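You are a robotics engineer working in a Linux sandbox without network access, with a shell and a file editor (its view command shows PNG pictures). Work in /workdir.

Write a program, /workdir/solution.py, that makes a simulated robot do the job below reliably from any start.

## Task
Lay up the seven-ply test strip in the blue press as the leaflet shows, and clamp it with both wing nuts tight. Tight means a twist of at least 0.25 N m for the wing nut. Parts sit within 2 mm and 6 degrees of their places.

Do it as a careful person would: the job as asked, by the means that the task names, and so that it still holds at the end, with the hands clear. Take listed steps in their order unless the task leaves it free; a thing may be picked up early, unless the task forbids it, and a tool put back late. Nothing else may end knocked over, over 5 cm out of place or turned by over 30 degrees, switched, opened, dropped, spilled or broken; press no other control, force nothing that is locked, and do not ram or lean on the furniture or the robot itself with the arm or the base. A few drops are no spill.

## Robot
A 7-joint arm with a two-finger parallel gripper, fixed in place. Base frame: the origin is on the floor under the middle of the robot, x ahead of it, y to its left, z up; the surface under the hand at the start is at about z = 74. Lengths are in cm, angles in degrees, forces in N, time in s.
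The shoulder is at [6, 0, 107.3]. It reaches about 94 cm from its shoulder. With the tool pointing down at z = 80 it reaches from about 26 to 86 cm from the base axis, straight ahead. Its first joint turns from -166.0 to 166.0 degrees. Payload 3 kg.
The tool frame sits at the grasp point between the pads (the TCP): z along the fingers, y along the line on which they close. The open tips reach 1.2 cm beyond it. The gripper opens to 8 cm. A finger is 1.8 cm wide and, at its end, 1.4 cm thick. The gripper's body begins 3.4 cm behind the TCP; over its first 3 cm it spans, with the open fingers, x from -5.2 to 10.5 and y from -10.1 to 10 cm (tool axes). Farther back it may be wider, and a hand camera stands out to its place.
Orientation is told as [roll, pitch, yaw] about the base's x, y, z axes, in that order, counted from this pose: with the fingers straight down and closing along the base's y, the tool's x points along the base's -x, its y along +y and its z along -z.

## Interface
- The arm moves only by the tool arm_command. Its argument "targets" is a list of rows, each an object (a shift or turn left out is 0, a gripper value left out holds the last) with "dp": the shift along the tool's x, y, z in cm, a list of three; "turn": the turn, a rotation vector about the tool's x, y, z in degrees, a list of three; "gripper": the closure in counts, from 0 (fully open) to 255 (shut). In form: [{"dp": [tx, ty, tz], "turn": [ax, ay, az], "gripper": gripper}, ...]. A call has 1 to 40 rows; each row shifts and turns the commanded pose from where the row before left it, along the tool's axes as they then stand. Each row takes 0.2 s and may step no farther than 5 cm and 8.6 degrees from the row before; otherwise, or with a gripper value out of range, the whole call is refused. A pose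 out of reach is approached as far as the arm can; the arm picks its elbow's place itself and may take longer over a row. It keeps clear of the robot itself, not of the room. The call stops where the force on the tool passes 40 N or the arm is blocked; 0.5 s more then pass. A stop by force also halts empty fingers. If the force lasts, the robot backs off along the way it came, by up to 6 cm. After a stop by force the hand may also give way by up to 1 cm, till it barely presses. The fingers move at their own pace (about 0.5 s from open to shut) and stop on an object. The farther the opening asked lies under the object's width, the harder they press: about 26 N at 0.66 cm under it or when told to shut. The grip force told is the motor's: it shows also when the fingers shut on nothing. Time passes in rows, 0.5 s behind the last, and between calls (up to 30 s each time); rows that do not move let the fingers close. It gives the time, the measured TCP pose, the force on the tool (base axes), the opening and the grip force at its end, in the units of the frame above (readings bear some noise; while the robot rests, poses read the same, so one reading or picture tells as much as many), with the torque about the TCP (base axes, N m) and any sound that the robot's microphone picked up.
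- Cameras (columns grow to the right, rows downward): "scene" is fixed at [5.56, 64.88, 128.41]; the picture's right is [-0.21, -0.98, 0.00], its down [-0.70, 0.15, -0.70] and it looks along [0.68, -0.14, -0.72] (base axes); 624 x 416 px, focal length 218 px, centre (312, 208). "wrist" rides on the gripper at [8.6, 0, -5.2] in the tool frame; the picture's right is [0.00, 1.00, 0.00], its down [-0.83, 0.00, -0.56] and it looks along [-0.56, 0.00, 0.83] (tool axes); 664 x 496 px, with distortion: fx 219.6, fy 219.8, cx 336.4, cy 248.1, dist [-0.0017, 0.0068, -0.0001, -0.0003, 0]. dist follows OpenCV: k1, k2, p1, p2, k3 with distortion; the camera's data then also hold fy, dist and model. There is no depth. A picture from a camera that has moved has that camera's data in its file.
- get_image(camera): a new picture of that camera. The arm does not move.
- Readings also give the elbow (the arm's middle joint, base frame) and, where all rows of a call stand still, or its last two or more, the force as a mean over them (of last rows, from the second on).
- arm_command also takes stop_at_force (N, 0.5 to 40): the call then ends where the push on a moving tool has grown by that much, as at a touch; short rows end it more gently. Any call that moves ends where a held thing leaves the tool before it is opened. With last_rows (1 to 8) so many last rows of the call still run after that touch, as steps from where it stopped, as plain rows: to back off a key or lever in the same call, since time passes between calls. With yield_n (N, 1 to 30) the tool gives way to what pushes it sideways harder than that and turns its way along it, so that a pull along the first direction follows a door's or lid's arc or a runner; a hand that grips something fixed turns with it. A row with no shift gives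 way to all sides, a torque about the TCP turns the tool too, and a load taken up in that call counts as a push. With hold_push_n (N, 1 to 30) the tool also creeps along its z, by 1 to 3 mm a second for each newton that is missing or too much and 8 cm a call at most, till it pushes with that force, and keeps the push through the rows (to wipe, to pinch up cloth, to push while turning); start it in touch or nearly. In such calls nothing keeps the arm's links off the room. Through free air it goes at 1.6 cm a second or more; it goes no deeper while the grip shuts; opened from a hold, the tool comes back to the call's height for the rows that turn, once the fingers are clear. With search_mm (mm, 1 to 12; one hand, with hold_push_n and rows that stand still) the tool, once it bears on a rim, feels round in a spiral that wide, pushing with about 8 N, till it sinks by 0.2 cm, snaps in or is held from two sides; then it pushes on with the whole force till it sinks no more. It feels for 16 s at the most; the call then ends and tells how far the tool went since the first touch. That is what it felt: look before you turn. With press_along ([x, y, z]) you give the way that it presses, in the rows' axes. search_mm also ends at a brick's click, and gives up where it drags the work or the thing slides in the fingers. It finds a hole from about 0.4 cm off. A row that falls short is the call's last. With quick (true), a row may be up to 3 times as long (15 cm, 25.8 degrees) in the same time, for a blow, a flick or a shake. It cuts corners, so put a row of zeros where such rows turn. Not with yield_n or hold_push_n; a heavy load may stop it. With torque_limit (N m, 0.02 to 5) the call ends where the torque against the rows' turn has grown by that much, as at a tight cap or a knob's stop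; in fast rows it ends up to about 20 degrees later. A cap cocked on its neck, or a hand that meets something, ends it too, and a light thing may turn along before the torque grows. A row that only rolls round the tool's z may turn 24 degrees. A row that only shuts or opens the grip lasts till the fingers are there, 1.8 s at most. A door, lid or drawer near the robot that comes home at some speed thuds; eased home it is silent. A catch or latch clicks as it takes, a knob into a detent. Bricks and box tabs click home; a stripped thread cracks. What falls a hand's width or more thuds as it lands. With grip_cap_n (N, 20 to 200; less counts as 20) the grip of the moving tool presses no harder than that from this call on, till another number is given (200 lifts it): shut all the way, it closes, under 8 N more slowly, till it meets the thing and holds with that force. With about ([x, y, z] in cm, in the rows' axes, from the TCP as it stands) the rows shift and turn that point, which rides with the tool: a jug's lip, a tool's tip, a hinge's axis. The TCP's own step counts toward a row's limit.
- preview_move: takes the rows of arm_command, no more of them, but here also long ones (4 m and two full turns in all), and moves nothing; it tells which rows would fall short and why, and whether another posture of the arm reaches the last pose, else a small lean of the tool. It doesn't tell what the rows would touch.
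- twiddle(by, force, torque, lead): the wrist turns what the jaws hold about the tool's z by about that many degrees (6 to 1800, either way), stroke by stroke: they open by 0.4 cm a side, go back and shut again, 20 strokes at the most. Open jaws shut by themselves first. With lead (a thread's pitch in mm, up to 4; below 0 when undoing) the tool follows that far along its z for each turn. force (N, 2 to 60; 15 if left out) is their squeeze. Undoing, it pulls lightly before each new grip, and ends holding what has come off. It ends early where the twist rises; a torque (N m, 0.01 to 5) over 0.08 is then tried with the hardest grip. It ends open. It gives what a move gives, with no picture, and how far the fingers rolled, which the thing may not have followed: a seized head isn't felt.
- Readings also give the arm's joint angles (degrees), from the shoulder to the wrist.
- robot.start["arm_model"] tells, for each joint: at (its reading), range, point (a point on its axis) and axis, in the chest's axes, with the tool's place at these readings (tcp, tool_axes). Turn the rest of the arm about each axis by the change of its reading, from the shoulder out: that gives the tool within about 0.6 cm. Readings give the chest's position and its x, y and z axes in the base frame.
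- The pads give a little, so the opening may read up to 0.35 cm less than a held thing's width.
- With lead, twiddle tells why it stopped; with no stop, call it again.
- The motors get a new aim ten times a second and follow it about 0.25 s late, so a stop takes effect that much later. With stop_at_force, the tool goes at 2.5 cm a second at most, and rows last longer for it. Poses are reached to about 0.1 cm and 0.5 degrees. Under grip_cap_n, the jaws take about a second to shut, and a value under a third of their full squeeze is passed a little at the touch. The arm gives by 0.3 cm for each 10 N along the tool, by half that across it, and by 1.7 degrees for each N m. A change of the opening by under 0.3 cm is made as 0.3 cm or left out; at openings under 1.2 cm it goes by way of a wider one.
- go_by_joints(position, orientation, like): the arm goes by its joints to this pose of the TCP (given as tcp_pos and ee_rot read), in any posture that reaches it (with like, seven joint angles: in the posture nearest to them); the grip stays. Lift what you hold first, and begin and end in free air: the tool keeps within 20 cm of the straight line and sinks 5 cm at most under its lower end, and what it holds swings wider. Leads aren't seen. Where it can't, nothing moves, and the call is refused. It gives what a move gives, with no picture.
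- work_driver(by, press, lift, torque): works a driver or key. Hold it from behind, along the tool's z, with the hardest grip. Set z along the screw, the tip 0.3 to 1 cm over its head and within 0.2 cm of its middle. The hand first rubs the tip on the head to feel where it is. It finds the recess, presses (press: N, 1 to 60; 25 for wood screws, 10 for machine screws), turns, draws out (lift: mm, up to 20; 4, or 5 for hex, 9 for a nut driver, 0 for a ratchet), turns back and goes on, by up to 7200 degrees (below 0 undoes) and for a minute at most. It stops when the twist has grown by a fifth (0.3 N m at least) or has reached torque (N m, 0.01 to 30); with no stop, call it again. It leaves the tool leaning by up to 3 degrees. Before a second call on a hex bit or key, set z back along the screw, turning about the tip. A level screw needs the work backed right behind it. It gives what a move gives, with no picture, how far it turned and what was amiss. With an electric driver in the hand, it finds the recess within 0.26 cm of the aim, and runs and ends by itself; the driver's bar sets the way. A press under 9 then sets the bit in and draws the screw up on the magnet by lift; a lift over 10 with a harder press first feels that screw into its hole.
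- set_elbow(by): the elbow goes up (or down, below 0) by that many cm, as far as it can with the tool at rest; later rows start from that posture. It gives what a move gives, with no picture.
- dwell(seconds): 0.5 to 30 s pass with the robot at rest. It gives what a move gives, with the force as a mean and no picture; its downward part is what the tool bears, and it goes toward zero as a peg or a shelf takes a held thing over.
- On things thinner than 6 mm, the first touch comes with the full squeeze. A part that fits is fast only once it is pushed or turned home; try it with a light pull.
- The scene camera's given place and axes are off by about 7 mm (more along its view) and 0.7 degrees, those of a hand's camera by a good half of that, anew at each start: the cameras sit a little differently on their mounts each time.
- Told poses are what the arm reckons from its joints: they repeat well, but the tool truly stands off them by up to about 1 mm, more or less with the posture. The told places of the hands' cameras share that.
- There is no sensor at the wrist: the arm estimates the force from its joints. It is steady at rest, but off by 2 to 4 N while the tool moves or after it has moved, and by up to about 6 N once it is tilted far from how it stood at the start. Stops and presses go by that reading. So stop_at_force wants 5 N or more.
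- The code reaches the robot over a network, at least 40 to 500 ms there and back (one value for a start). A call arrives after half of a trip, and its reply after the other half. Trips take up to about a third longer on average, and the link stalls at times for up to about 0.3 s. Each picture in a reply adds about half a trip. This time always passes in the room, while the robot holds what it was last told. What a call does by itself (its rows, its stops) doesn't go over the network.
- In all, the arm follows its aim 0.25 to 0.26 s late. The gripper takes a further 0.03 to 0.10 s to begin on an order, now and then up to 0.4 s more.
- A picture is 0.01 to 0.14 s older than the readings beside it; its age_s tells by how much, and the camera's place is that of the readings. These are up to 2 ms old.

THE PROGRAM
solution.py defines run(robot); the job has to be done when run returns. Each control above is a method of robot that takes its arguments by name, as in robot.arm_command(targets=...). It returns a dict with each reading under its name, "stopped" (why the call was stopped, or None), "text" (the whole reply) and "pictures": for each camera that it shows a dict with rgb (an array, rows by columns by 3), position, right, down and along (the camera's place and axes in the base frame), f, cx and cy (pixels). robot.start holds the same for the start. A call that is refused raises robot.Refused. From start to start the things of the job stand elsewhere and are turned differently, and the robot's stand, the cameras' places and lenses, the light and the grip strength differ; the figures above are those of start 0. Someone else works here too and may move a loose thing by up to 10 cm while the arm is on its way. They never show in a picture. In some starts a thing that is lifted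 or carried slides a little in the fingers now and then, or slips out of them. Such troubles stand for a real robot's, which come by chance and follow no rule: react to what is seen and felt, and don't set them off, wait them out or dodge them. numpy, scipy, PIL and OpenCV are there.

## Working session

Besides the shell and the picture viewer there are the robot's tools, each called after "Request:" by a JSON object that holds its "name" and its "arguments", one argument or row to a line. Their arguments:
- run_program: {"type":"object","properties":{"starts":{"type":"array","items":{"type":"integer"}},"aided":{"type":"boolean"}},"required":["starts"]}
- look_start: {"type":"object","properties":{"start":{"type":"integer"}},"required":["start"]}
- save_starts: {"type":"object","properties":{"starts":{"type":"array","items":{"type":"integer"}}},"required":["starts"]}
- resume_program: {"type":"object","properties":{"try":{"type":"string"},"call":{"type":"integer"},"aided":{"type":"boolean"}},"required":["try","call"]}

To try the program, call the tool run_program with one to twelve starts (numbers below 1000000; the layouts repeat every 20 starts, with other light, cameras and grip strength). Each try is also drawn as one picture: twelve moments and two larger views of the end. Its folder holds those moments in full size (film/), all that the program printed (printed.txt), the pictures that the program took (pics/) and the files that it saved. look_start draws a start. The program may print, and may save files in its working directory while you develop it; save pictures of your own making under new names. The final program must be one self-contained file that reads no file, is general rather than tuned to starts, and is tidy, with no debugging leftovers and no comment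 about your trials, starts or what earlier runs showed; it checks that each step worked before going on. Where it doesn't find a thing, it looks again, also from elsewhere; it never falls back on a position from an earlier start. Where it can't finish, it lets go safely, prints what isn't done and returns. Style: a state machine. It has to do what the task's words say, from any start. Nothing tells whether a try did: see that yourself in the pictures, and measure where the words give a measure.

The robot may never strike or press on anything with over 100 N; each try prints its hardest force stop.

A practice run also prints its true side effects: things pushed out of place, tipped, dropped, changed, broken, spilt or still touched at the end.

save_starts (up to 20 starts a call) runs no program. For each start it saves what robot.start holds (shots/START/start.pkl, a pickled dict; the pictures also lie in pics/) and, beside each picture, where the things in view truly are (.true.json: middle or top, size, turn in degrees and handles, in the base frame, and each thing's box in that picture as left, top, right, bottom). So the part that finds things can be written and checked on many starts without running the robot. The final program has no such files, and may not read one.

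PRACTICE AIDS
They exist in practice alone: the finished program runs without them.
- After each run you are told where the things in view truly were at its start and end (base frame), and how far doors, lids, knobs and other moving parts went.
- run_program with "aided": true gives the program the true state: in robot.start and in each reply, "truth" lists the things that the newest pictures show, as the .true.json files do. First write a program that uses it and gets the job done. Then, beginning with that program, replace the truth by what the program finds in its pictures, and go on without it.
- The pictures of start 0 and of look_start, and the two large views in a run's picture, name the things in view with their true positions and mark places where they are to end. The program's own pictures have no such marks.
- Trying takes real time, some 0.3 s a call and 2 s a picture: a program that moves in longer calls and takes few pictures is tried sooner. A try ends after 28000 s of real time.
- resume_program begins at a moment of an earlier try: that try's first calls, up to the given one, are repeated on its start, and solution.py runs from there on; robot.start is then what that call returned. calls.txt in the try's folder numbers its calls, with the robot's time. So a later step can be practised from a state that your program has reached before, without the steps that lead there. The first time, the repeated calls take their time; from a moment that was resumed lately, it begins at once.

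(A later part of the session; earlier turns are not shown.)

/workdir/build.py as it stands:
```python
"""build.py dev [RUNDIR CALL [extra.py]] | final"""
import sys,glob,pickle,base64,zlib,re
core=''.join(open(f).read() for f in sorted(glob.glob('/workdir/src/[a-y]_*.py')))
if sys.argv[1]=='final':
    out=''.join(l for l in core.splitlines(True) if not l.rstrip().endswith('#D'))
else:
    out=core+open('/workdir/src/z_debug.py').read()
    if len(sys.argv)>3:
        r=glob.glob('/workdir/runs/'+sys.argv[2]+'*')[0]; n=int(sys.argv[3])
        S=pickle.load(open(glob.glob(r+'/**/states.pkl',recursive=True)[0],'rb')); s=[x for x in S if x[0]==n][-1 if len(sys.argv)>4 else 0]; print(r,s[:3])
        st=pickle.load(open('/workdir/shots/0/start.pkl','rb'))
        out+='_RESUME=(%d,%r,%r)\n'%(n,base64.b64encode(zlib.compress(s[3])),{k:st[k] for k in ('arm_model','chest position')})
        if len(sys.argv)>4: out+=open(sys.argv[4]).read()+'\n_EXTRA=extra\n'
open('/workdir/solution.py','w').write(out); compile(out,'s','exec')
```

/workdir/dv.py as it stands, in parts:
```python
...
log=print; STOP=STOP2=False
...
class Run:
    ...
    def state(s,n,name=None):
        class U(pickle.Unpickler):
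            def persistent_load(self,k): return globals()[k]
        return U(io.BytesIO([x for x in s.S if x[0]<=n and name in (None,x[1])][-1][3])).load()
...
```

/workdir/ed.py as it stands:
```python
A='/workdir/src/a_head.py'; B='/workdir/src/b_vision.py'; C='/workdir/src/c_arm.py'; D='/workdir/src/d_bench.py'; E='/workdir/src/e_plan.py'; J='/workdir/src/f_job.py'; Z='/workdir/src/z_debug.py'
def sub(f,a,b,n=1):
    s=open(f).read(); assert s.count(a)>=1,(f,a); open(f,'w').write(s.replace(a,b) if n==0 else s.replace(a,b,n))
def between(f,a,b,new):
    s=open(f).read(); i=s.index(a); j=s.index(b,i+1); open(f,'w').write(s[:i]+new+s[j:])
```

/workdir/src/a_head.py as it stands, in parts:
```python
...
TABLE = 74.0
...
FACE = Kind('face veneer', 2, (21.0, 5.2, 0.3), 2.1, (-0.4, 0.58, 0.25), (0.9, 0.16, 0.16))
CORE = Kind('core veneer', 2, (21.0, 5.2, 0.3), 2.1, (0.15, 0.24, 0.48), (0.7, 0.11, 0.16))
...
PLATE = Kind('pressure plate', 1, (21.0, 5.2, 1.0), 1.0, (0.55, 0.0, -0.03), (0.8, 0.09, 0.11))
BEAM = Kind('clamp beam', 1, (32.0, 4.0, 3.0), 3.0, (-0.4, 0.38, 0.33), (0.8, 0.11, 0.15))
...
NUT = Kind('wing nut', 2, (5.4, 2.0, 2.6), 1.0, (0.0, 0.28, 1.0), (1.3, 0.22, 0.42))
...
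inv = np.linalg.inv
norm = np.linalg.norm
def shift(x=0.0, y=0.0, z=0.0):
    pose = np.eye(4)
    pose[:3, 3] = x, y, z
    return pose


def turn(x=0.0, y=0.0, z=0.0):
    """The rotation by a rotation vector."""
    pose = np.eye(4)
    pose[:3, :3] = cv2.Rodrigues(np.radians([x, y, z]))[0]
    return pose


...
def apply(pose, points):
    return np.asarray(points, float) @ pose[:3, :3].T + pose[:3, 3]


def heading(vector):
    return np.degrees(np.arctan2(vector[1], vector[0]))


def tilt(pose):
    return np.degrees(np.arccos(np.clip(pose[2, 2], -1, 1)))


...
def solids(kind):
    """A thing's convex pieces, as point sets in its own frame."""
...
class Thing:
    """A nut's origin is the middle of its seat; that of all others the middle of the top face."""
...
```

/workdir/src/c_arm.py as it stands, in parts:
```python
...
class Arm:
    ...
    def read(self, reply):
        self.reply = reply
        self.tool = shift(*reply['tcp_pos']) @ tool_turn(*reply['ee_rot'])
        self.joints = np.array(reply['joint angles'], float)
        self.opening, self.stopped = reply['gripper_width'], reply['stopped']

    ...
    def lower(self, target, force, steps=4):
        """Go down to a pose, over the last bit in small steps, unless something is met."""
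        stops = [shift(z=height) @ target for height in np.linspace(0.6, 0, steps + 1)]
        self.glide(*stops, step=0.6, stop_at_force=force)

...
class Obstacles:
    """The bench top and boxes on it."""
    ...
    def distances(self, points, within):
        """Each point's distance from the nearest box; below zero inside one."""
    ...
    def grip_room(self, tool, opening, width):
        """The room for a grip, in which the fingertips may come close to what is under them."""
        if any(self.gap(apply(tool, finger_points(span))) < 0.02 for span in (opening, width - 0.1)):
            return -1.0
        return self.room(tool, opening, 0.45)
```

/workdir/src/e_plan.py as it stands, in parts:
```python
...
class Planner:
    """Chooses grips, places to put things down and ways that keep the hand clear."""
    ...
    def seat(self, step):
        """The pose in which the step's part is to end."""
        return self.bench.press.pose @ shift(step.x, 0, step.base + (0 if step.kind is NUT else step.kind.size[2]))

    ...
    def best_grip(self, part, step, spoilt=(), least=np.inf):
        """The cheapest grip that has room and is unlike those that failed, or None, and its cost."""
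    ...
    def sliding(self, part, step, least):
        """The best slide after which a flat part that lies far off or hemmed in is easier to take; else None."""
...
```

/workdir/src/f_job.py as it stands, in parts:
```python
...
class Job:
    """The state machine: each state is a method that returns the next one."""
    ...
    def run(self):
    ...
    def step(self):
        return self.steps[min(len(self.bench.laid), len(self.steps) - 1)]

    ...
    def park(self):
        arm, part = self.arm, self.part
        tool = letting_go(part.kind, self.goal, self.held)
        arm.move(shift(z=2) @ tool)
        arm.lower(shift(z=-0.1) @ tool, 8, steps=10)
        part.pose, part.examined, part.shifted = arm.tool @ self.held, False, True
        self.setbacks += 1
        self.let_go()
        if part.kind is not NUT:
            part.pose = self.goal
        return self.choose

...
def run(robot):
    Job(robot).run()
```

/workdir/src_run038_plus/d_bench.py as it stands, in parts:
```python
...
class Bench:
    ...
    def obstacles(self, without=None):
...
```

```bash
cd /workdir && python - <<'EOF'
from ed import *
sub(J,"arm.lower(shift(z=-0.1) @ tool, 8, steps=10)","arm.lower(shift(z=-0.35) @ tool, 7, steps=10)")
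EOF
cat > x_park.py <<'EOF'
def extra(job):
    orig, k = Planner.resting, [0]
    def resting(nut, grip):
        if k[0] < 22 and 60 < tilt(nut.pose) < 105 and grip.width > 4:
            pose = turn(x=np.copysign(116, -grip.hold[1, 2]))
            pose = shift(z=TABLE - apply(pose, np.vstack(solids(NUT)))[:, 2].min()) @ pose
            if Obstacles().grip_room(pose @ grip.hold, grip.opening, grip.width) > 0.0:
                return pose
        return orig(nut, grip)
    Planner.resting = staticmethod(resting)
    s0 = Planner.sequel
    def sequel(self, part, step, grip):
        if k[0] < 22 and 60 < tilt(part.pose) < 105:
            return 0 if grip.width > 4 and tilt(resting(part, grip)) > 105 else 20
        return s0(self, part, step, grip)
    Planner.sequel = sequel
    g0 = Job.grasp
    def grasp(self):
        k[0] += 1
        self.setbacks = 0
        return g0(self)
    Job.grasp = grasp
    st = Job.start_thread
    Job.start_thread = lambda self: self.finish
    job.resume = job.choose; job.run()
EOF
python build.py dev 038_start302 413 x_park.py
```

```text
/workdir/runs/038_start302 (413, 'examine', 17)
```

Request:
{"name": "resume_program", "arguments": {
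  "try": "038_start302",
  "call": 413
}}

```text
start 302: the program ran to its end; ended at 1821 s after 532 calls; force stops 0; side effects: none; picture: runs/041_start302/film.png
truly, at the start (base frame, cm): face veneer middle [66.1, 3.9, 75.9], turned -49.0 degrees; crossband middle [9.0, 53.5, 76.0], turned -48.0 degrees; crossband middle [15.4, 47.0, 76.0], turned -45.0 degrees; crossband middle [21.9, 40.4, 76.0], turned -46.0 degrees; core veneer middle [72.1, 9.5, 75.9], turned -47.0 degrees; crossband middle [14.8, 59.3, 76.0], turned -43.0 degrees; crossband middle [21.3, 52.8, 76.0], turned -45.0 degrees; crossband middle [27.8, 46.3, 76.0], turned -45.0 degrees; core veneer middle [84.3, 20.4, 75.9], turned -48.0 degrees; crossband middle [20.7, 65.2, 76.0], turned -48.0 degrees; crossband middle [27.2, 58.7, 76.0], turned -47.0 degrees; crossband middle [33.7, 52.1, 76.0], turned -44.0 degrees; face veneer middle [78.0, 15.1, 75.9], turned -48.0 degrees; pressure plate middle [37.8, 25.7, 74.5], turned -48.0 degrees; clamp beam middle [47.1, 28.0, 75.5], turned -39.0 degrees; wing nut middle [46.5, 63.6, 75.0], turned 124.0 degrees
truly, at the end (base frame, cm): face veneer middle [52.7, 37.2, 75.9], turned -45.0 degrees; crossband middle [47.7, 42.1, 76.9], turned -45.0 degrees; crossband middle [52.6, 37.2, 76.3], turned -45.0 degrees; crossband middle [47.7, 42.2, 76.3], turned -45.0 degrees; core veneer middle [52.7, 37.2, 76.6], turned -45.0 degrees; crossband middle [57.7, 32.1, 76.9], turned 135.0 degrees; crossband middle [52.6, 37.2, 76.9], turned -45.0 degrees; core veneer middle [52.6, 37.2, 77.2], turned -45.0 degrees; crossband middle [57.7, 32.1, 77.5], turned 135.0 degrees; crossband middle [52.6, 37.2, 77.5], turned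 -45.0 degrees; crossband middle [47.7, 42.1, 77.5], turned 135.0 degrees; face veneer middle [52.6, 37.2, 77.9], turned -45.0 degrees; pressure plate middle [52.7, 37.2, 78.5], turned -45.0 degrees; clamp beam middle [52.6, 37.2, 80.5], turned -45.0 degrees; thick washer middle [62.4, 27.3, 82.2], turned -91.0 degrees; thick washer middle [42.9, 46.9, 82.2], turned -62.0 degrees
laid 17 t 1821.3 []
```

```bash
cd /workdir && python parks.py 41 2>&1 | cut -c1-900; grep -E "^  nut" runs/041_start302/log.txt | awk -F'tilt' '{printf "%.0f ", $2}'
```

```text
up 1 Counter({('S', 'up'): 1})
  bad []
flat 13 Counter({('S', 'flat'): 12, ('S', 'lean'): 1})
  other from flat S0.12/47>TOPPLE
  tips from flat S-0.06/16>ok S-0.05/17>ok
  tips from lean S-0.06/32>ok S0.03/29>ok S-0.04/28>ok S0.00/20>ok S0.04/36>ok S-0.03/20>ok S-0.06/31>ok S0.02/13>ok S0.03/45>ok S0.12/29>ok
as is 9 Counter({('S', 'lean'): 6, ('-', 'lean'): 3})
  bad []
90 122 90 90 119 90 118 91 118 90 118 90 118 91 88 121 90 119 90 119 90 119 88 2 
```

```bash
cd /workdir && python build.py dev
```

```text
(no output)
```

Request:
{"name": "run_program", "arguments": {
  "starts": [403,401,406,410,411,412,413,414,415,416]
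}}

```text
start 403: the program ran to its end; ended at 1683 s after 766 calls; force stops 0; side effects: none; picture: runs/042_start403/film.png
truly, at the start (base frame, cm): face veneer middle [42.3, -40.4, 75.9], turned -86.0 degrees; crossband middle [37.4, 39.7, 76.0], turned -90.0 degrees; crossband middle [37.7, 30.6, 76.0], turned -88.0 degrees; crossband middle [38.1, 21.4, 76.0], turned -89.0 degrees; core veneer middle [50.4, -39.5, 75.9], turned -84.0 degrees; crossband middle [45.7, 40.0, 76.0], turned -86.0 degrees; crossband middle [46.0, 30.9, 76.0], turned -87.0 degrees; crossband middle [46.4, 21.7, 76.0], turned -88.0 degrees; core veneer middle [66.8, -38.1, 75.9], turned -85.0 degrees; crossband middle [54.0, 40.3, 76.0], turned -90.0 degrees; crossband middle [54.3, 31.1, 76.0], turned -89.0 degrees; crossband middle [54.6, 22.0, 76.0], turned -86.0 degrees; face veneer middle [58.6, -38.6, 75.9], turned -85.0 degrees; pressure plate middle [41.3, 1.5, 74.5], turned -90.0 degrees; clamp beam middle [49.2, -2.4, 75.5], turned -89.0 degrees; thick washer middle [77.3, 39.3, 75.8], turned -84.0 degrees
truly, at the end (base frame, cm): face veneer middle [58.6, -6.0, 75.9], turned -90.0 degrees; crossband middle [58.6, 1.1, 76.9], turned -90.0 degrees; crossband middle [58.6, -5.9, 76.3], turned -90.0 degrees; crossband middle [58.6, 1.1, 76.3], turned -90.0 degrees; core veneer middle [58.5, -5.9, 76.6], turned -90.0 degrees; core veneer middle [58.5, -6.1, 77.2], turned -90.0 degrees; face veneer middle [58.5, -6.0, 77.9], turned -90.0 degrees; pressure plate middle [58.5, -6.1, 78.5], turned -90.0 degrees; clamp beam middle [58.5, -6.0, 80.5], turned -90.0 degrees; thick washer middle [58.6, 7.8, 82.3], turned -115.0 degrees; wing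 nut middle [58.5, -19.8, 83.7], turned -7.0 degrees; wing nut middle [58.5, 7.8, 83.7], turned 168.0 degrees; leaflet middle [85.9, -7.5, 87.3], turned -79.0 degrees; wide stick board middle [46.0, 30.9, 74.9], turned -88.0 degrees; nut board middle [78.3, 29.3, 74.8], turned -84.0 degrees
Done: the strip is clamped, with twists of 0.61 and 0.72 N m.
laid 19 t 1682.6 []

start 401: the program ran to its end; ended at 1550 s after 828 calls; force stops 0; side effects: none; picture: runs/042_start401/film.png
truly, at the start (base frame, cm): face veneer middle [66.9, -2.8, 75.9], turned -34.0 degrees; crossband middle [6.0, 58.8, 76.0], turned -52.0 degrees; crossband middle [12.0, 51.8, 76.0], turned -50.0 degrees; crossband middle [18.0, 44.8, 76.0], turned -51.0 degrees; core veneer middle [71.3, 4.1, 75.9], turned -32.0 degrees; crossband middle [12.4, 64.2, 76.0], turned -47.0 degrees; crossband middle [18.3, 57.2, 76.0], turned -49.0 degrees; crossband middle [24.3, 50.2, 76.0], turned -49.0 degrees; core veneer middle [80.3, 17.8, 75.9], turned -33.0 degrees; crossband middle [18.7, 69.6, 76.0], turned -52.0 degrees; crossband middle [24.6, 62.6, 76.0], turned -51.0 degrees; crossband middle [30.6, 55.6, 76.0], turned -48.0 degrees; face veneer middle [75.6, 11.1, 75.9], turned -33.0 degrees; pressure plate middle [40.2, 23.2, 74.5], turned -44.0 degrees; clamp beam middle [45.9, 29.2, 75.5], turned -50.0 degrees; thick washer middle [25.3, 76.9, 75.8], turned -44.0 degrees
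truly, at the end (base frame, cm): pressure plate middle [52.7, 37.1, 78.5], turned -45.0 degrees; clamp beam middle [52.7, 37.1, 80.5], turned -45.0 degrees; thick washer middle [43.0, 46.9, 82.2], turned -62.0 degrees; wing nut middle [42.9, 46.9, 83.7], turned 1.0 degrees; nut board middle [32.5, 70.0, 74.8], turned -44.0 degrees; wide stick board middle [18.3, 57.2, 74.9], turned -49.0 degrees; leaflet middle [74.7, 50.5, 87.3], turned -46.0 degrees
Setback: the wing nut is not where it was.
Setback: the move was stopped: stopped in row 6: the held thing left the tool; the commanded pose is now the measured one.
Done: the strip is clamped, with twists of 0.78 and 0.81 N m.
laid 19 t 1550.3 ['the wing nut is not where it was', 'the move was stopped: stopped in row 6: the held thing left ']

start 406: the program ran to its end; ended at 1434 s after 745 calls; force stops 0; side effects: none; picture: runs/042_start406/film.png
truly, at the start (base frame, cm): face veneer middle [58.2, 3.5, 75.9], turned -71.0 degrees; crossband middle [-1.4, 59.3, 76.0], turned -52.0 degrees; crossband middle [4.7, 52.4, 76.0], turned -49.0 degrees; crossband middle [10.7, 45.4, 76.0], turned -50.0 degrees; core veneer middle [65.9, 6.4, 75.9], turned -69.0 degrees; crossband middle [4.9, 64.7, 76.0], turned -47.0 degrees; crossband middle [10.9, 57.8, 76.0], turned -49.0 degrees; crossband middle [17.0, 50.8, 76.0], turned -49.0 degrees; core veneer middle [81.3, 12.0, 75.9], turned -70.0 degrees; crossband middle [11.2, 70.2, 76.0], turned -52.0 degrees; crossband middle [17.2, 63.2, 76.0], turned -51.0 degrees; crossband middle [23.2, 56.3, 76.0], turned -47.0 degrees; face veneer middle [73.5, 9.4, 75.9], turned -70.0 degrees; pressure plate middle [27.8, 27.4, 74.5], turned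 -48.0 degrees; clamp beam middle [39.9, 27.4, 75.5], turned -40.0 degrees; thick washer middle [25.8, 74.9, 75.8], turned -48.0 degrees
truly, at the end (base frame, cm): face veneer middle [45.6, 37.2, 75.9], turned -45.0 degrees; crossband middle [45.6, 37.2, 76.9], turned -45.0 degrees; crossband middle [45.6, 37.2, 76.3], turned -45.0 degrees; crossband middle [40.6, 42.1, 76.3], turned -45.0 degrees; core veneer middle [45.6, 37.1, 76.6], turned -45.0 degrees; crossband middle [40.6, 42.1, 76.9], turned -45.0 degrees; core veneer middle [45.6, 37.1, 77.2], turned -45.0 degrees; crossband middle [45.6, 37.2, 77.6], turned -45.0 degrees; face veneer middle [45.6, 37.2, 77.9], turned -45.0 degrees; pressure plate middle [45.6, 37.1, 78.5], turned -45.0 degrees; clamp beam middle [45.6, 37.1, 80.5], turned -45.0 degrees; thick washer middle [35.8, 46.9, 82.2], turned -63.0 degrees; wing nut middle [35.9, 46.9, 83.7], turned 45.0 degrees; nut board middle [32.4, 67.4, 74.8], turned -48.0 degrees; leaflet middle [66.2, 58.0, 87.3], turned -49.0 degrees; wide stick board middle [10.9, 57.8, 74.9], turned -49.0 degrees
Setback: the pressure plate is not where it was.
Done: the strip is clamped, with twists of 0.60 and 0.87 N m.
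laid 19 t 1433.6 ['the pressure plate is not where it was']

start 410: the program ran to its end; ended at 1478 s after 730 calls; force stops 0; side effects: none; picture: runs/042_start410/film.png
truly, at the start (base frame, cm): face veneer middle [54.7, 11.0, 75.9], turned -57.0 degrees; crossband middle [-1.5, 64.4, 76.0], turned -41.0 degrees; crossband middle [5.7, 58.6, 76.0], turned -39.0 degrees; crossband middle [12.9, 52.8, 76.0], turned -40.0 degrees; core veneer middle [61.5, 15.6, 75.9], turned -56.0 degrees; crossband middle [3.7, 70.8, 76.0], turned -36.0 degrees; crossband middle [10.9, 65.1, 76.0], turned -38.0 degrees; crossband middle [18.1, 59.3, 76.0], turned -39.0 degrees; core veneer middle [75.3, 24.6, 75.9], turned -57.0 degrees; crossband middle [8.9, 77.3, 76.0], turned -41.0 degrees; crossband middle [16.1, 71.5, 76.0], turned -40.0 degrees; crossband middle [23.3, 65.8, 76.0], turned -37.0 degrees; face veneer middle [68.3, 20.3, 75.9], turned -57.0 degrees; pressure plate middle [30.5, 34.6, 74.5], turned -51.0 degrees; clamp beam middle [38.0, 37.8, 75.5], turned -45.0 degrees; thick washer middle [17.9, 83.1, 75.8], turned -47.0 degrees
truly, at the end (base frame, cm): face veneer middle [45.6, 44.3, 75.9], turned -45.0 degrees; crossband middle [40.6, 49.2, 76.3], turned -45.0 degrees; core veneer middle [45.6, 44.3, 76.6], turned -45.0 degrees; crossband middle [45.6, 44.3, 76.9], turned -45.0 degrees; core veneer middle [45.6, 44.3, 77.2], turned -45.0 degrees; crossband middle [50.6, 39.2, 77.5], turned 135.0 degrees; crossband middle [45.5, 44.3, 77.6], turned -45.0 degrees; face veneer middle [45.6, 44.2, 77.9], turned -45.0 degrees; pressure plate middle [45.6, 44.2, 78.5], turned -45.0 degrees; clamp beam middle [45.6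, 44.2, 80.5], turned -45.0 degrees; thick washer middle [35.9, 54.0, 82.3], turned -64.0 degrees; wing nut middle [55.4, 34.4, 83.7], turned -121.0 degrees; wing nut middle [35.9, 53.9, 83.7], turned 59.0 degrees; nut board middle [24.7, 75.9, 74.8], turned -47.0 degrees; wide stick board middle [10.9, 65.1, 74.9], turned -39.0 degrees; leaflet middle [69.7, 59.9, 87.3], turned -52.0 degrees
Done: the strip is clamped, with twists of 0.63 and 0.69 N m.
laid 19 t 1478.1 []

start 411: the program ran to its end; ended at 1803 s after 870 calls; force stops 0; side effects: none; picture: runs/042_start411/film.png
truly, at the start (base frame, cm): face veneer middle [58.5, -1.0, 75.9], turned -46.0 degrees; crossband middle [1.8, 54.3, 76.0], turned -49.0 degrees; crossband middle [8.1, 47.6, 76.0], turned -47.0 degrees; crossband middle [14.4, 40.9, 76.0], turned -48.0 degrees; core veneer middle [64.2, 4.9, 75.9], turned -44.0 degrees; crossband middle [7.9, 60.0, 76.0], turned -45.0 degrees; crossband middle [14.2, 53.3, 76.0], turned -46.0 degrees; crossband middle [20.4, 46.5, 76.0], turned -47.0 degrees; core veneer middle [75.9, 16.4, 75.9], turned -45.0 degrees; crossband middle [14.0, 65.7, 76.0], turned -49.0 degrees; crossband middle [20.2, 58.9, 76.0], turned -49.0 degrees; crossband middle [26.5, 52.2, 76.0], turned -45.0 degrees; face veneer middle [69.9, 10.8, 75.9], turned -45.0 degrees; pressure plate middle [40.2, 16.2, 74.5], turned -52.0 degrees; clamp beam middle [38.2, 29.2, 75.5], turned -46.0 degrees; wing nut middle [35.0, 76.3, 75.0], turned 105.0 degrees
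truly, at the end (base frame, cm): face veneer middle [45.6, 37.2, 75.9], turned -45.0 degrees; crossband middle [40.6, 42.2, 76.9], turned -45.0 degrees; crossband middle [45.6, 37.2, 76.3], turned -45.0 degrees; crossband middle [40.6, 42.2, 76.3], turned -45.0 degrees; core veneer middle [45.6, 37.1, 76.6], turned -45.0 degrees; crossband middle [40.6, 42.2, 77.6], turned -45.0 degrees; crossband middle [45.5, 37.2, 76.9], turned -45.0 degrees; crossband middle [50.6, 32.1, 76.3], turned 135.0 degrees; core veneer middle [45.6, 37.1, 77.2], turned -45.0 degrees; crossband middle [50.6, 32.1, 77.5], turned 135.0 degrees; crossband middle [45.5, 37.2, 77.6], turned -45.0 degrees; crossband middle [50.6, 32.1, 76.9], turned -45.0 degrees; face veneer middle [45.6, 37.1, 77.9], turned -45.0 degrees; pressure plate middle [45.6, 37.2, 78.5], turned -45.0 degrees; clamp beam middle [45.6, 37.1, 80.5], turned -45.0 degrees; thick washer middle [35.9, 46.8, 82.2], turned -67.0 degrees
Setback: the move was stopped: stopped in row 6: the held thing left the tool; the commanded pose is now the measured one.
Setback: the move was stopped: stopped in row 6: the held thing left the tool; the commanded pose is now the measured one.
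Setback: the move was stopped: stopped in row 4: the held thing left the tool; the commanded pose is now the measured one.
Done: the strip is clamped, with twists of 0.67 and 0.67 N m.
laid 19 t 1803.1 ['the move was stopped: stopped in row 6: the held thing left ', 'the move was stopped: stopped in row 6: the held thing left ', 'the move was stopped: stopped in row 4: the held thing left ']

start 412: the program ran to its end; ended at 1435 s after 728 calls; force stops 0; side effects: none; picture: runs/042_start412/film.png
truly, at the start (base frame, cm): face veneer middle [53.5, 7.7, 75.9], turned -49.0 degrees; crossband middle [3.2, 62.7, 76.0], turned -49.0 degrees; crossband middle [9.5, 56.0, 76.0], turned -47.0 degrees; crossband middle [15.8, 49.3, 76.0], turned -48.0 degrees; core veneer middle [59.5, 13.2, 75.9], turned -47.0 degrees; crossband middle [9.3, 68.4, 76.0], turned -44.0 degrees; crossband middle [15.5, 61.7, 76.0], turned -46.0 degrees; crossband middle [21.8, 54.9, 76.0], turned -47.0 degrees; core veneer middle [71.8, 24.1, 75.9], turned -48.0 degrees; crossband middle [15.3, 74.0, 76.0], turned -49.0 degrees; crossband middle [21.6, 67.3, 76.0], turned -48.0 degrees; crossband middle [27.9, 60.6, 76.0], turned -45.0 degrees; face veneer middle [65.5, 18.8, 75.9], turned -48.0 degrees; pressure plate middle [36.2, 26.3, 74.5], turned -49.0 degrees; clamp beam middle [38.5, 36.2, 75.5], turned -44.0 degrees; thick washer middle [25.9, 82.7, 75.8], turned -24.0 degrees
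truly, at the end (base frame, cm): face veneer middle [45.7, 44.2, 75.9], turned -45.0 degrees; crossband middle [40.6, 49.2, 76.9], turned -45.0 degrees; crossband middle [45.6, 44.3, 76.3], turned -45.0 degrees; crossband middle [40.6, 49.2, 76.3], turned -45.0 degrees; core veneer middle [45.6, 44.2, 76.6], turned -45.0 degrees; crossband middle [40.6, 49.2, 77.6], turned -45.0 degrees; crossband middle [45.5, 44.3, 76.9], turned -45.0 degrees; crossband middle [50.6, 39.2, 76.3], turned 135.0 degrees; core veneer middle [45.6, 44.2, 77.2], turned -45.0 degrees; crossband middle [50.6, 39.2, 77.5], turned 135.0 degrees; crossband middle [45.6, 44.3, 77.6], turned -45.0 degrees; crossband middle [50.6, 39.2, 76.9], turned -45.0 degrees; face veneer middle [45.6, 44.2, 77.9], turned -45.0 degrees; pressure plate middle [45.6, 44.3, 78.5], turned -45.0 degrees; clamp beam middle [45.7, 44.2, 80.5], turned -45.0 degrees; thick washer middle [35.8, 54.0, 82.3], turned 81.0 degrees
Setback: the move was stopped: stopped in row 6: the held thing left the tool; the commanded pose is now the measured one.
Done: the strip is clamped, with twists of 0.65 and 0.56 N m.
laid 19 t 1435.3 ['the move was stopped: stopped in row 6: the held thing left ']

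start 413: the program ran to its end; ended at 1405 s after 750 calls; force stops 0; side effects: none; picture: runs/042_start413/film.png
truly, at the start (base frame, cm): face veneer middle [61.8, -1.8, 75.9], turned -64.0 degrees; crossband middle [3.1, 54.0, 76.0], turned -51.0 degrees; crossband middle [9.2, 47.1, 76.0], turned -49.0 degrees; crossband middle [15.3, 40.2, 76.0], turned -50.0 degrees; core veneer middle [69.1, 1.9, 75.9], turned -63.0 degrees; crossband middle [9.4, 59.5, 76.0], turned -46.0 degrees; crossband middle [15.4, 52.6, 76.0], turned -48.0 degrees; crossband middle [21.5, 45.7, 76.0], turned -49.0 degrees; core veneer middle [83.8, 9.2, 75.9], turned -64.0 degrees; crossband middle [15.6, 65.0, 76.0], turned -51.0 degrees; crossband middle [21.7, 58.1, 76.0], turned -50.0 degrees; crossband middle [27.7, 51.2, 76.0], turned -47.0 degrees; face veneer middle [76.3, 5.8, 75.9], turned -64.0 degrees; pressure plate middle [41.3, 13.8, 74.5], turned -39.0 degrees; clamp beam middle [40.0, 28.1, 75.5], turned -42.0 degrees; thick washer middle [20.3, 74.0, 75.8], turned -32.0 degrees
truly, at the end (base frame, cm): face veneer middle [49.2, 33.6, 75.9], turned -45.0 degrees; crossband middle [49.1, 33.7, 76.3], turned -45.0 degrees; crossband middle [44.1, 38.6, 76.3], turned -45.0 degrees; core veneer middle [49.1, 33.6, 76.6], turned -45.0 degrees; crossband middle [49.1, 33.7, 76.9], turned -45.0 degrees; core veneer middle [49.1, 33.7, 77.2], turned -45.0 degrees; face veneer middle [49.2, 33.7, 77.9], turned -45.0 degrees; pressure plate middle [49.2, 33.6, 78.5], turned -45.0 degrees; clamp beam middle [49.2, 33.6, 80.5], turned -45.0 degrees; thick washer middle [39.4, 43.3, 82.3], turned -47.0 degrees; wing nut middle [39.4,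 43.3, 83.7], turned -144.0 degrees; wide stick board middle [15.4, 52.6, 74.9], turned -49.0 degrees; leaflet middle [70.0, 51.4, 87.3], turned -51.0 degrees; nut board middle [28.9, 68.8, 74.8], turned -32.0 degrees
Done: the strip is clamped, with twists of 0.63 and 0.62 N m.
laid 19 t 1405.0 []

start 414: the program ran to its end; ended at 1568 s after 737 calls; force stops 0; side effects: none; picture: runs/042_start414/film.png
truly, at the start (base frame, cm): face veneer middle [55.0, 4.4, 75.9], turned -51.0 degrees; crossband middle [-1.0, 55.9, 76.0], turned -43.0 degrees; crossband middle [6.0, 50.0, 76.0], turned -40.0 degrees; crossband middle [13.0, 44.1, 76.0], turned -41.0 degrees; core veneer middle [61.2, 9.7, 75.9], turned -49.0 degrees; crossband middle [4.3, 62.3, 76.0], turned -38.0 degrees; crossband middle [11.4, 56.3, 76.0], turned -40.0 degrees; crossband middle [18.4, 50.4, 76.0], turned -40.0 degrees; core veneer middle [73.8, 20.2, 75.9], turned -50.0 degrees; crossband middle [9.7, 68.6, 76.0], turned -43.0 degrees; crossband middle [16.7, 62.7, 76.0], turned -42.0 degrees; crossband middle [23.8, 56.8, 76.0], turned -39.0 degrees; face veneer middle [67.4, 15.2, 75.9], turned -50.0 degrees; pressure plate middle [29.7, 22.5, 74.5], turned -51.0 degrees; clamp beam middle [35.7, 28.4, 75.5], turned 131.0 degrees; thick washer middle [15.9, 78.1, 75.8], turned -45.0 degrees
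truly, at the end (base frame, cm): face veneer middle [42.1, 40.7, 75.9], turned -45.0 degrees; crossband middle [37.1, 45.7, 76.9], turned -45.0 degrees; crossband middle [42.0, 40.8, 76.3], turned -45.0 degrees; crossband middle [37.1, 45.7, 76.3], turned -45.0 degrees; core veneer middle [42.1, 40.7, 76.6], turned -45.0 degrees; crossband middle [37.1, 45.7, 77.6], turned -45.0 degrees; crossband middle [42.0, 40.8, 76.9], turned -45.0 degrees; crossband middle [47.1, 35.7, 76.3], turned 135.0 degrees; core veneer middle [42.0, 40.7, 77.2], turned -45.0 degrees; crossband middle [47.1, 35.7, 77.5], turned 135.0 degrees; crossband middle [42.0, 40.8, 77.6], turned -45.0 degrees; crossband middle [47.1, 35.7, 76.9], turned -45.0 degrees; face veneer middle [42.1, 40.7, 77.9], turned -45.0 degrees; pressure plate middle [42.1, 40.7, 78.5], turned -45.0 degrees; clamp beam middle [42.1, 40.7, 80.5], turned 135.0 degrees; thick washer middle [32.3, 50.4, 82.3], turned -68.0 degrees
Setback: the move was stopped: stopped in row 5: the held thing left the tool; the commanded pose is now the measured one.
Done: the strip is clamped, with twists of 0.65 and 0.62 N m.
laid 19 t 1567.6 ['the move was stopped: stopped in row 5: the held thing left ']

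start 415: the program ran to its end; ended at 1416 s after 735 calls; force stops 0; side effects: none; picture: runs/042_start415/film.png
truly, at the start (base frame, cm): face veneer middle [61.2, 8.3, 75.9], turned -55.0 degrees; crossband middle [-0.3, 60.2, 76.0], turned -47.0 degrees; crossband middle [6.3, 53.8, 76.0], turned -44.0 degrees; crossband middle [12.9, 47.4, 76.0], turned -45.0 degrees; core veneer middle [67.8, 13.1, 75.9], turned -54.0 degrees; crossband middle [5.5, 66.2, 76.0], turned -42.0 degrees; crossband middle [12.1, 59.7, 76.0], turned -44.0 degrees; crossband middle [18.7, 53.3, 76.0], turned -44.0 degrees; core veneer middle [81.2, 22.6, 75.9], turned -55.0 degrees; crossband middle [11.3, 72.1, 76.0], turned -47.0 degrees; crossband middle [17.9, 65.7, 76.0], turned -46.0 degrees; crossband middle [24.5, 59.3, 76.0], turned -43.0 degrees; face veneer middle [74.4, 18.1, 75.9], turned -55.0 degrees; pressure plate middle [26.9, 30.1, 74.5], turned 136.0 degrees; clamp beam middle [33.7, 37.6, 75.5], turned -46.0 degrees; wing nut middle [42.8, 56.1, 75.0], turned -180.0 degrees
truly, at the end (base frame, cm): face veneer middle [42.1, 40.7, 75.9], turned -45.0 degrees; crossband middle [37.1, 45.7, 76.9], turned -45.0 degrees; crossband middle [42.0, 40.8, 76.3], turned -45.0 degrees; crossband middle [37.1, 45.7, 76.3], turned -45.0 degrees; core veneer middle [42.1, 40.6, 76.6], turned -45.0 degrees; crossband middle [37.1, 45.7, 77.6], turned -45.0 degrees; crossband middle [42.0, 40.8, 76.9], turned -45.0 degrees; crossband middle [47.1, 35.6, 76.3], turned 135.0 degrees; core veneer middle [42.1, 40.7, 77.2], turned -45.0 degrees; crossband middle [42.0, 40.7, 77.6], turned -45.0 degrees; crossband middle [47.1, 35.7, 76.9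], turned -45.0 degrees; face veneer middle [42.1, 40.7, 77.9], turned -45.0 degrees; pressure plate middle [42.1, 40.6, 78.5], turned 135.0 degrees; clamp beam middle [42.2, 40.6, 80.5], turned -45.0 degrees; thick washer middle [32.3, 50.4, 82.3], turned -61.0 degrees; wing nut middle [51.8, 30.9, 83.7], turned -108.0 degrees
Done: the strip is clamped, with twists of 0.61 and 0.70 N m.
laid 19 t 1416.1 []

start 416: the program ran to its end; ended at 1568 s after 799 calls; force stops 0; side effects: none; picture: runs/042_start416/film.png
truly, at the start (base frame, cm): face veneer middle [53.4, -46.5, 75.9], turned -102.0 degrees; crossband middle [48.0, 31.0, 76.0], turned -90.0 degrees; crossband middle [48.4, 21.8, 76.0], turned -88.0 degrees; crossband middle [48.8, 12.6, 76.0], turned -89.0 degrees; core veneer middle [61.4, -47.9, 75.9], turned -100.0 degrees; crossband middle [56.3, 31.3, 76.0], turned -85.0 degrees; crossband middle [56.7, 22.1, 76.0], turned -87.0 degrees; crossband middle [57.1, 12.9, 76.0], turned -87.0 degrees; core veneer middle [77.5, -51.1, 75.9], turned -101.0 degrees; crossband middle [64.6, 31.7, 76.0], turned -90.0 degrees; crossband middle [65.0, 22.5, 76.0], turned -89.0 degrees; crossband middle [65.4, 13.3, 76.0], turned -86.0 degrees; face veneer middle [69.5, -49.3, 75.9], turned -101.0 degrees; pressure plate middle [49.2, -14.3, 74.5], turned -79.0 degrees; clamp beam middle [58.1, -10.7, 75.5], turned -89.0 degrees; thick washer middle [75.9, 27.4, 75.8], turned -94.0 degrees
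truly, at the end (base frame, cm): face veneer middle [68.6, -15.9, 75.9], turned -90.0 degrees; crossband middle [68.5, -15.9, 76.3], turned -90.0 degrees; core veneer middle [68.5, -16.1, 76.6], turned -90.0 degrees; crossband middle [68.6, -15.9, 76.9], turned -90.0 degrees; core veneer middle [68.5, -16.0, 77.2], turned -90.0 degrees; crossband middle [68.5, -15.9, 77.5], turned -90.0 degrees; crossband middle [68.5, -8.9, 77.5], turned -90.0 degrees; face veneer middle [68.5, -16.0, 77.9], turned -90.0 degrees; pressure plate middle [68.5, -16.1, 78.5], turned -90.0 degrees; clamp beam middle [68.5, -16.1, 80.5], turned -90.0 degrees; thick washer middle [68.5, -2.2, 82.2], turned -122.0 degrees; wing nut middle [68.5, -29.8, 83.7], turned 64.0 degrees; wing nut middle [68.5, -2.2, 83.7], turned -6.0 degrees; nut board middle [75.3, 17.5, 74.8], turned -94.0 degrees; wide stick board middle [56.7, 22.1, 74.9], turned -87.0 degrees; leaflet middle [99.5, -16.4, 87.3], turned -91.0 degrees
Done: the strip is clamped, with twists of 0.57 and 0.66 N m.
laid 19 t 1567.7 []
```

```bash
cd /workdir && cat > slips.py <<'EOF'
from dv import *
import collections
C=collections.Counter(); N=0
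for d in sorted(glob.glob('runs/0[3-9][0-9]_start*')):
    if int(d[5:8]) not in (32,33,38,42): continue
    R=Run(d[5:]); L=open(d+'/log.txt').read().split('\n'); N+=1; last=None
    for i,l in enumerate(L):
        if l.startswith('== '): last=l
        if 'TROUBLE' in l:
            n=int(last.split('call ')[1].split()[0]); nm=last.split()[1]; s=R.state(n,nm)[0]
            C[(l.split('TROUBLE')[1].strip()[:24] if 'left the tool' not in l else 'SLIP',nm,s['part'].kind.name if s['part'] else None)]+=1
print(N)
for k,v in sorted(C.items(),key=str): print(k,v)
EOF
python slips.py
```

```text
42
('SLIP', 'carry', 'wing nut') 2
('SLIP', 'grasp', 'pressure plate') 2
('SLIP', 'grasp', 'washer') 2
('SLIP', 'grasp', 'wing nut') 8
('SLIP', 'park', 'pressure plate') 1
('no crossband can be take', 'choose', 'crossband') 13
('no crossband can be take', 'choose', None) 2
('the clamp beam is not wh', 'approach', 'clamp beam') 1
('the core veneer is not w', 'approach', 'core veneer') 1
('the move was stopped: st', 'park', 'wing nut') 1
('the pressure plate does ', 'lay', 'pressure plate') 1
('the pressure plate is no', 'approach', 'pressure plate') 2
('the wing nut is not wher', 'approach', 'wing nut') 2
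```

```bash
cd /workdir && cat > mcflat.py <<'EOF'
import sys, dv
from dv import *
dv.log=lambda *a:None
from multiprocessing import Pool
RUNS=['042_start403','042_start411','042_start416','042_start413']
J={}
def job(name,laid):
    if (name,laid) not in J:
        R=Run(name); n=[x[0] for x in R.S if x[2]==laid and x[1]=='approach'][0]; j=R.job(n,'approach'); j.home=j.part; j.bench.waiting.remove(j.part); J[name,laid]=j
    return J[name,laid]
def one(a):
    seed,laid,where=a; rng=np.random.default_rng(seed); j=job(RUNS[seed%len(RUNS)],laid); kind=j.step.kind; P=j.bench.press.pose
    ob=j.bench.obstacles()
    for _ in range(500):
        top=0
        if where=='home': p=j.home.middle+np.r_[rng.normal(0,4,2),0]
        elif where=='way': p=j.home.middle+(j.planner.seat(j.step)[:3,3]-j.home.middle)*rng.uniform()+np.r_[rng.normal(0,4,2),0]
        elif where=='ledge': p=apply(P,(rng.uniform(-17,17),rng.uniform(3,4.9)*rng.choice((-1,1)),0)); top=1.8
        else: p=apply(P,(rng.uniform(-21,21),rng.uniform(*where),0))
        yaw=heading(j.home.pose[:3,0])+rng.normal(0,15) if kind in (PLATE,BEAM,FACE,CORE) else rng.uniform(0,360)
        T=shift(p[0],p[1],TABLE+top+kind.size[2])@turn(z=yaw)
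        if ob.distances(apply(shift(z=.08)@T,np.vstack(solids(kind))),2).min()>0: break
    else: return None
    t=Thing(kind,T); t.astray=True; j.bench.waiting.append(t); t0=time.process_time()
    g,c=j.planner.best_grip(t,j.step)
    s=j.planner.sliding(t,j.step,c) if not np.isfinite(c) else None
    j.bench.waiting.remove(t)
    return c,s is not None,time.process_time()-t0,apply(inv(P),p)[:2].round(1).tolist(),round(norm(p[:2]))
if __name__=='__main__':
    N=int(sys.argv[1])
    with Pool(2) as p:
        for laid,where in eval(sys.argv[2]):
            r=[x for x in p.map(one,[(s,laid,where) for s in range(N)]) if x]; c=np.array([x[0] for x in r])
            print(laid,where,'n',len(r),'none %.2f'%np.mean(~np.isfinite(c)),'stuck',[x[3:] for x in r if not np.isfinite(x[0]) and not x[1]][:8],'median %.1f'%np.median(c),'cpu max %.1f'%max(x[2] for x in r),flush=True)
EOF
export OMP_NUM_THREADS=1 OPENBLAS_NUM_THREADS=1; timeout 570 python mcflat.py 20 "[(15,'home'),(16,'way'),(16,(5,8)),(16,(-8,-5)),(16,'ledge'),(13,'home'),(13,'way')]"
```

```text
15 home n 20 none 0.00 stuck [] median 3.1 cpu max 1.8
16 way n 20 none 0.05 stuck [([-5.7, 6.4], 66)] median 3.4 cpu max 58.9
16 (5, 8) n 20 none 0.15 stuck [] median 3.4 cpu max 27.0
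16 (-8, -5) n 20 none 0.10 stuck [([-14.7, -6.5], 81)] median 4.9 cpu max 64.4
16 ledge n 15 none 0.73 stuck [([7.8, 4.0], 54), ([-11.9, 3.8], 70), ([-14.1, -3.4], 67), ([-5.8, -4.3], 76), ([-6.8, 4.7], 57), ([-5.5, 4.1], 68), ([-12.6, 3.9], 59), ([-14.8, 4.2], 71)] median inf cpu max 3.0
13 home n 20 none 0.00 stuck [] median 0.1 cpu max 1.3
13 way n 20 none 0.20 stuck [] median 0.1 cpu max 45.5
```

```bash
cd /workdir && cat > bounce.py <<'EOF'
from dv import *
P=[]
for d in sorted(glob.glob('runs/0[2-9][0-9]_start*')):
    try: L=open(d+'/log.txt').read().split('\n')
    except Exception: continue
    R=None; last=None; out=[]
    for i,l in enumerate(L):
        if l.startswith('== '): last=l
        if 'TROUBLE' in l and 'left the tool' in l:
            try:
                R=R or Run(d[5:]); n=int(last.split('call ')[1].split()[0]); nm=last.split()[1]; s=R.state(n,nm)[0]
            except Exception: continue
            if s['part'].kind is not NUT: continue
            p=next(json.loads(x.split('p=')[1].split(' r=')[0]) for x in L[i::-1] if ' p=[' in x)
            f=next((x for x in L[i:] if x.startswith('  nut [')),None)
            if f is None: continue
            q=np.array(f.split('[')[2].split(']')[0].split(),float); Pi=inv(s['bench'].press.pose)
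            print(d[5:],nm,'z %.0f'%p[2],'from',apply(Pi,p)[:2].round(0),'to',apply(Pi,q)[:2].round(0),'dist %.1f'%norm(q[:2]-p[:2]))
for d in sorted(glob.glob('runs/03[23]_start2[01]?')):
    R=Run(d[5:])
    S=[R.state(x[0],'park')[0] for x in R.S if x[1]=='park']
    P.append((d[-3:],sorted({tuple(apply(inv(s['bench'].press.pose),s['goal'][:3,3])[:2].round(0).astype(int).tolist()) for s in S if s['part'].kind is NUT},key=lambda p:-p[1])[:1]))
print(P)
EOF
python bounce.py | cut -c1-700
```

```text
022_start6 grasp z 88 from [14. 18.] to [14. 19.] dist 0.9
024_start30 grasp z 88 from [10. 17.] to [ 9. 17.] dist 1.8
024_start31 carry z 88 from [-1. 18.] to [-1. 18.] dist 0.4
024_start35 grasp z 82 from [ 6. 16.] to [14. -4.] dist 21.9
029_start109 recover z 88 from [14. -0.] to [14.  0.] dist 0.2
029_start109 recover z 88 from [-14.   0.] to [-14.   0.] dist 0.1
029_start116 carry z 88 from [14. 11.] to [15. 12.] dist 1.5
030_start113 grasp z 88 from [-6. 14.] to [-6. 14.] dist 0.1
030_start113 grasp z 87 from [-6. 14.] to [-5. 13.] dist 1.0
030_start113 carry z 87 from [10. 19.] to [ 5. 15.] dist 6.0
030_start113 grasp z 83 from [ 5. 15.] to [ 7. 15.] dist 2.0
032_start204 grasp z 88 from [ 4. 18.] to [ 5. 18.] dist 0.8
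032_start224 carry z 88 from [-0. 18.] to [ 2. 19.] dist 2.2
033_start208 grasp z 87 from [-4. 18.] to [-5. 17.] dist 1.0
033_start210 grasp z 85 from [12. 14.] to [12. 14.] dist 0.2
038_start211 carry z 88 from [12. 15.] to [11. 18.] dist 3.8
038_start372 grasp z 85 from [ 2. 18.] to [ 2. 18.] dist 0.1
042_start401 grasp z 88 from [10. 16.] to [10. 17.] dist 1.2
042_start411 grasp z 88 from [10. 18.] to [10. 18.] dist 0.1
042_start411 grasp z 88 from [10. 18.] to [ 6. 20.] dist 4.4
042_start411 grasp z 83 from [10. 18.] to [10. 18.] dist 0.3
[('200', [(8, 20)]), ('201', [(16, 20)]), ('202', [(0, 16)]), ('203', [(14, 20)]), ('204', [(14, 20)]), ('205', [(18, 20)]), ('206', [(-16, 20)]), ('209', [(-6, 14)]), ('216', [(-10, 20)]), ('207', [(10, 18)]), ('208', [(-4, 18)]), ('210', [(12, 14)]), ('211', []), ('212', [(-2, 18)]), ('213', [(-12, 20)]), ('214', [(8, 16)]), ('215', [(12, 18)]), ('217', [(-16, 18)]), ('218', [(14, 20)]), ('219', [(-22, 18)])]
```

```bash
cd /workdir && python build.py final && python lint.py && grep -n -E "[^.]log\(|dbg|STOP|#D|mark\(|open\(|resume" solution.py; awk 'length>120{print FILENAME": "FNR": "length}' solution.py; cp solution.py final_043.py; md5sum solution.py
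```

```text
never read: []
52947032b873b3a464abe9a2a8b6d72a  solution.py
```

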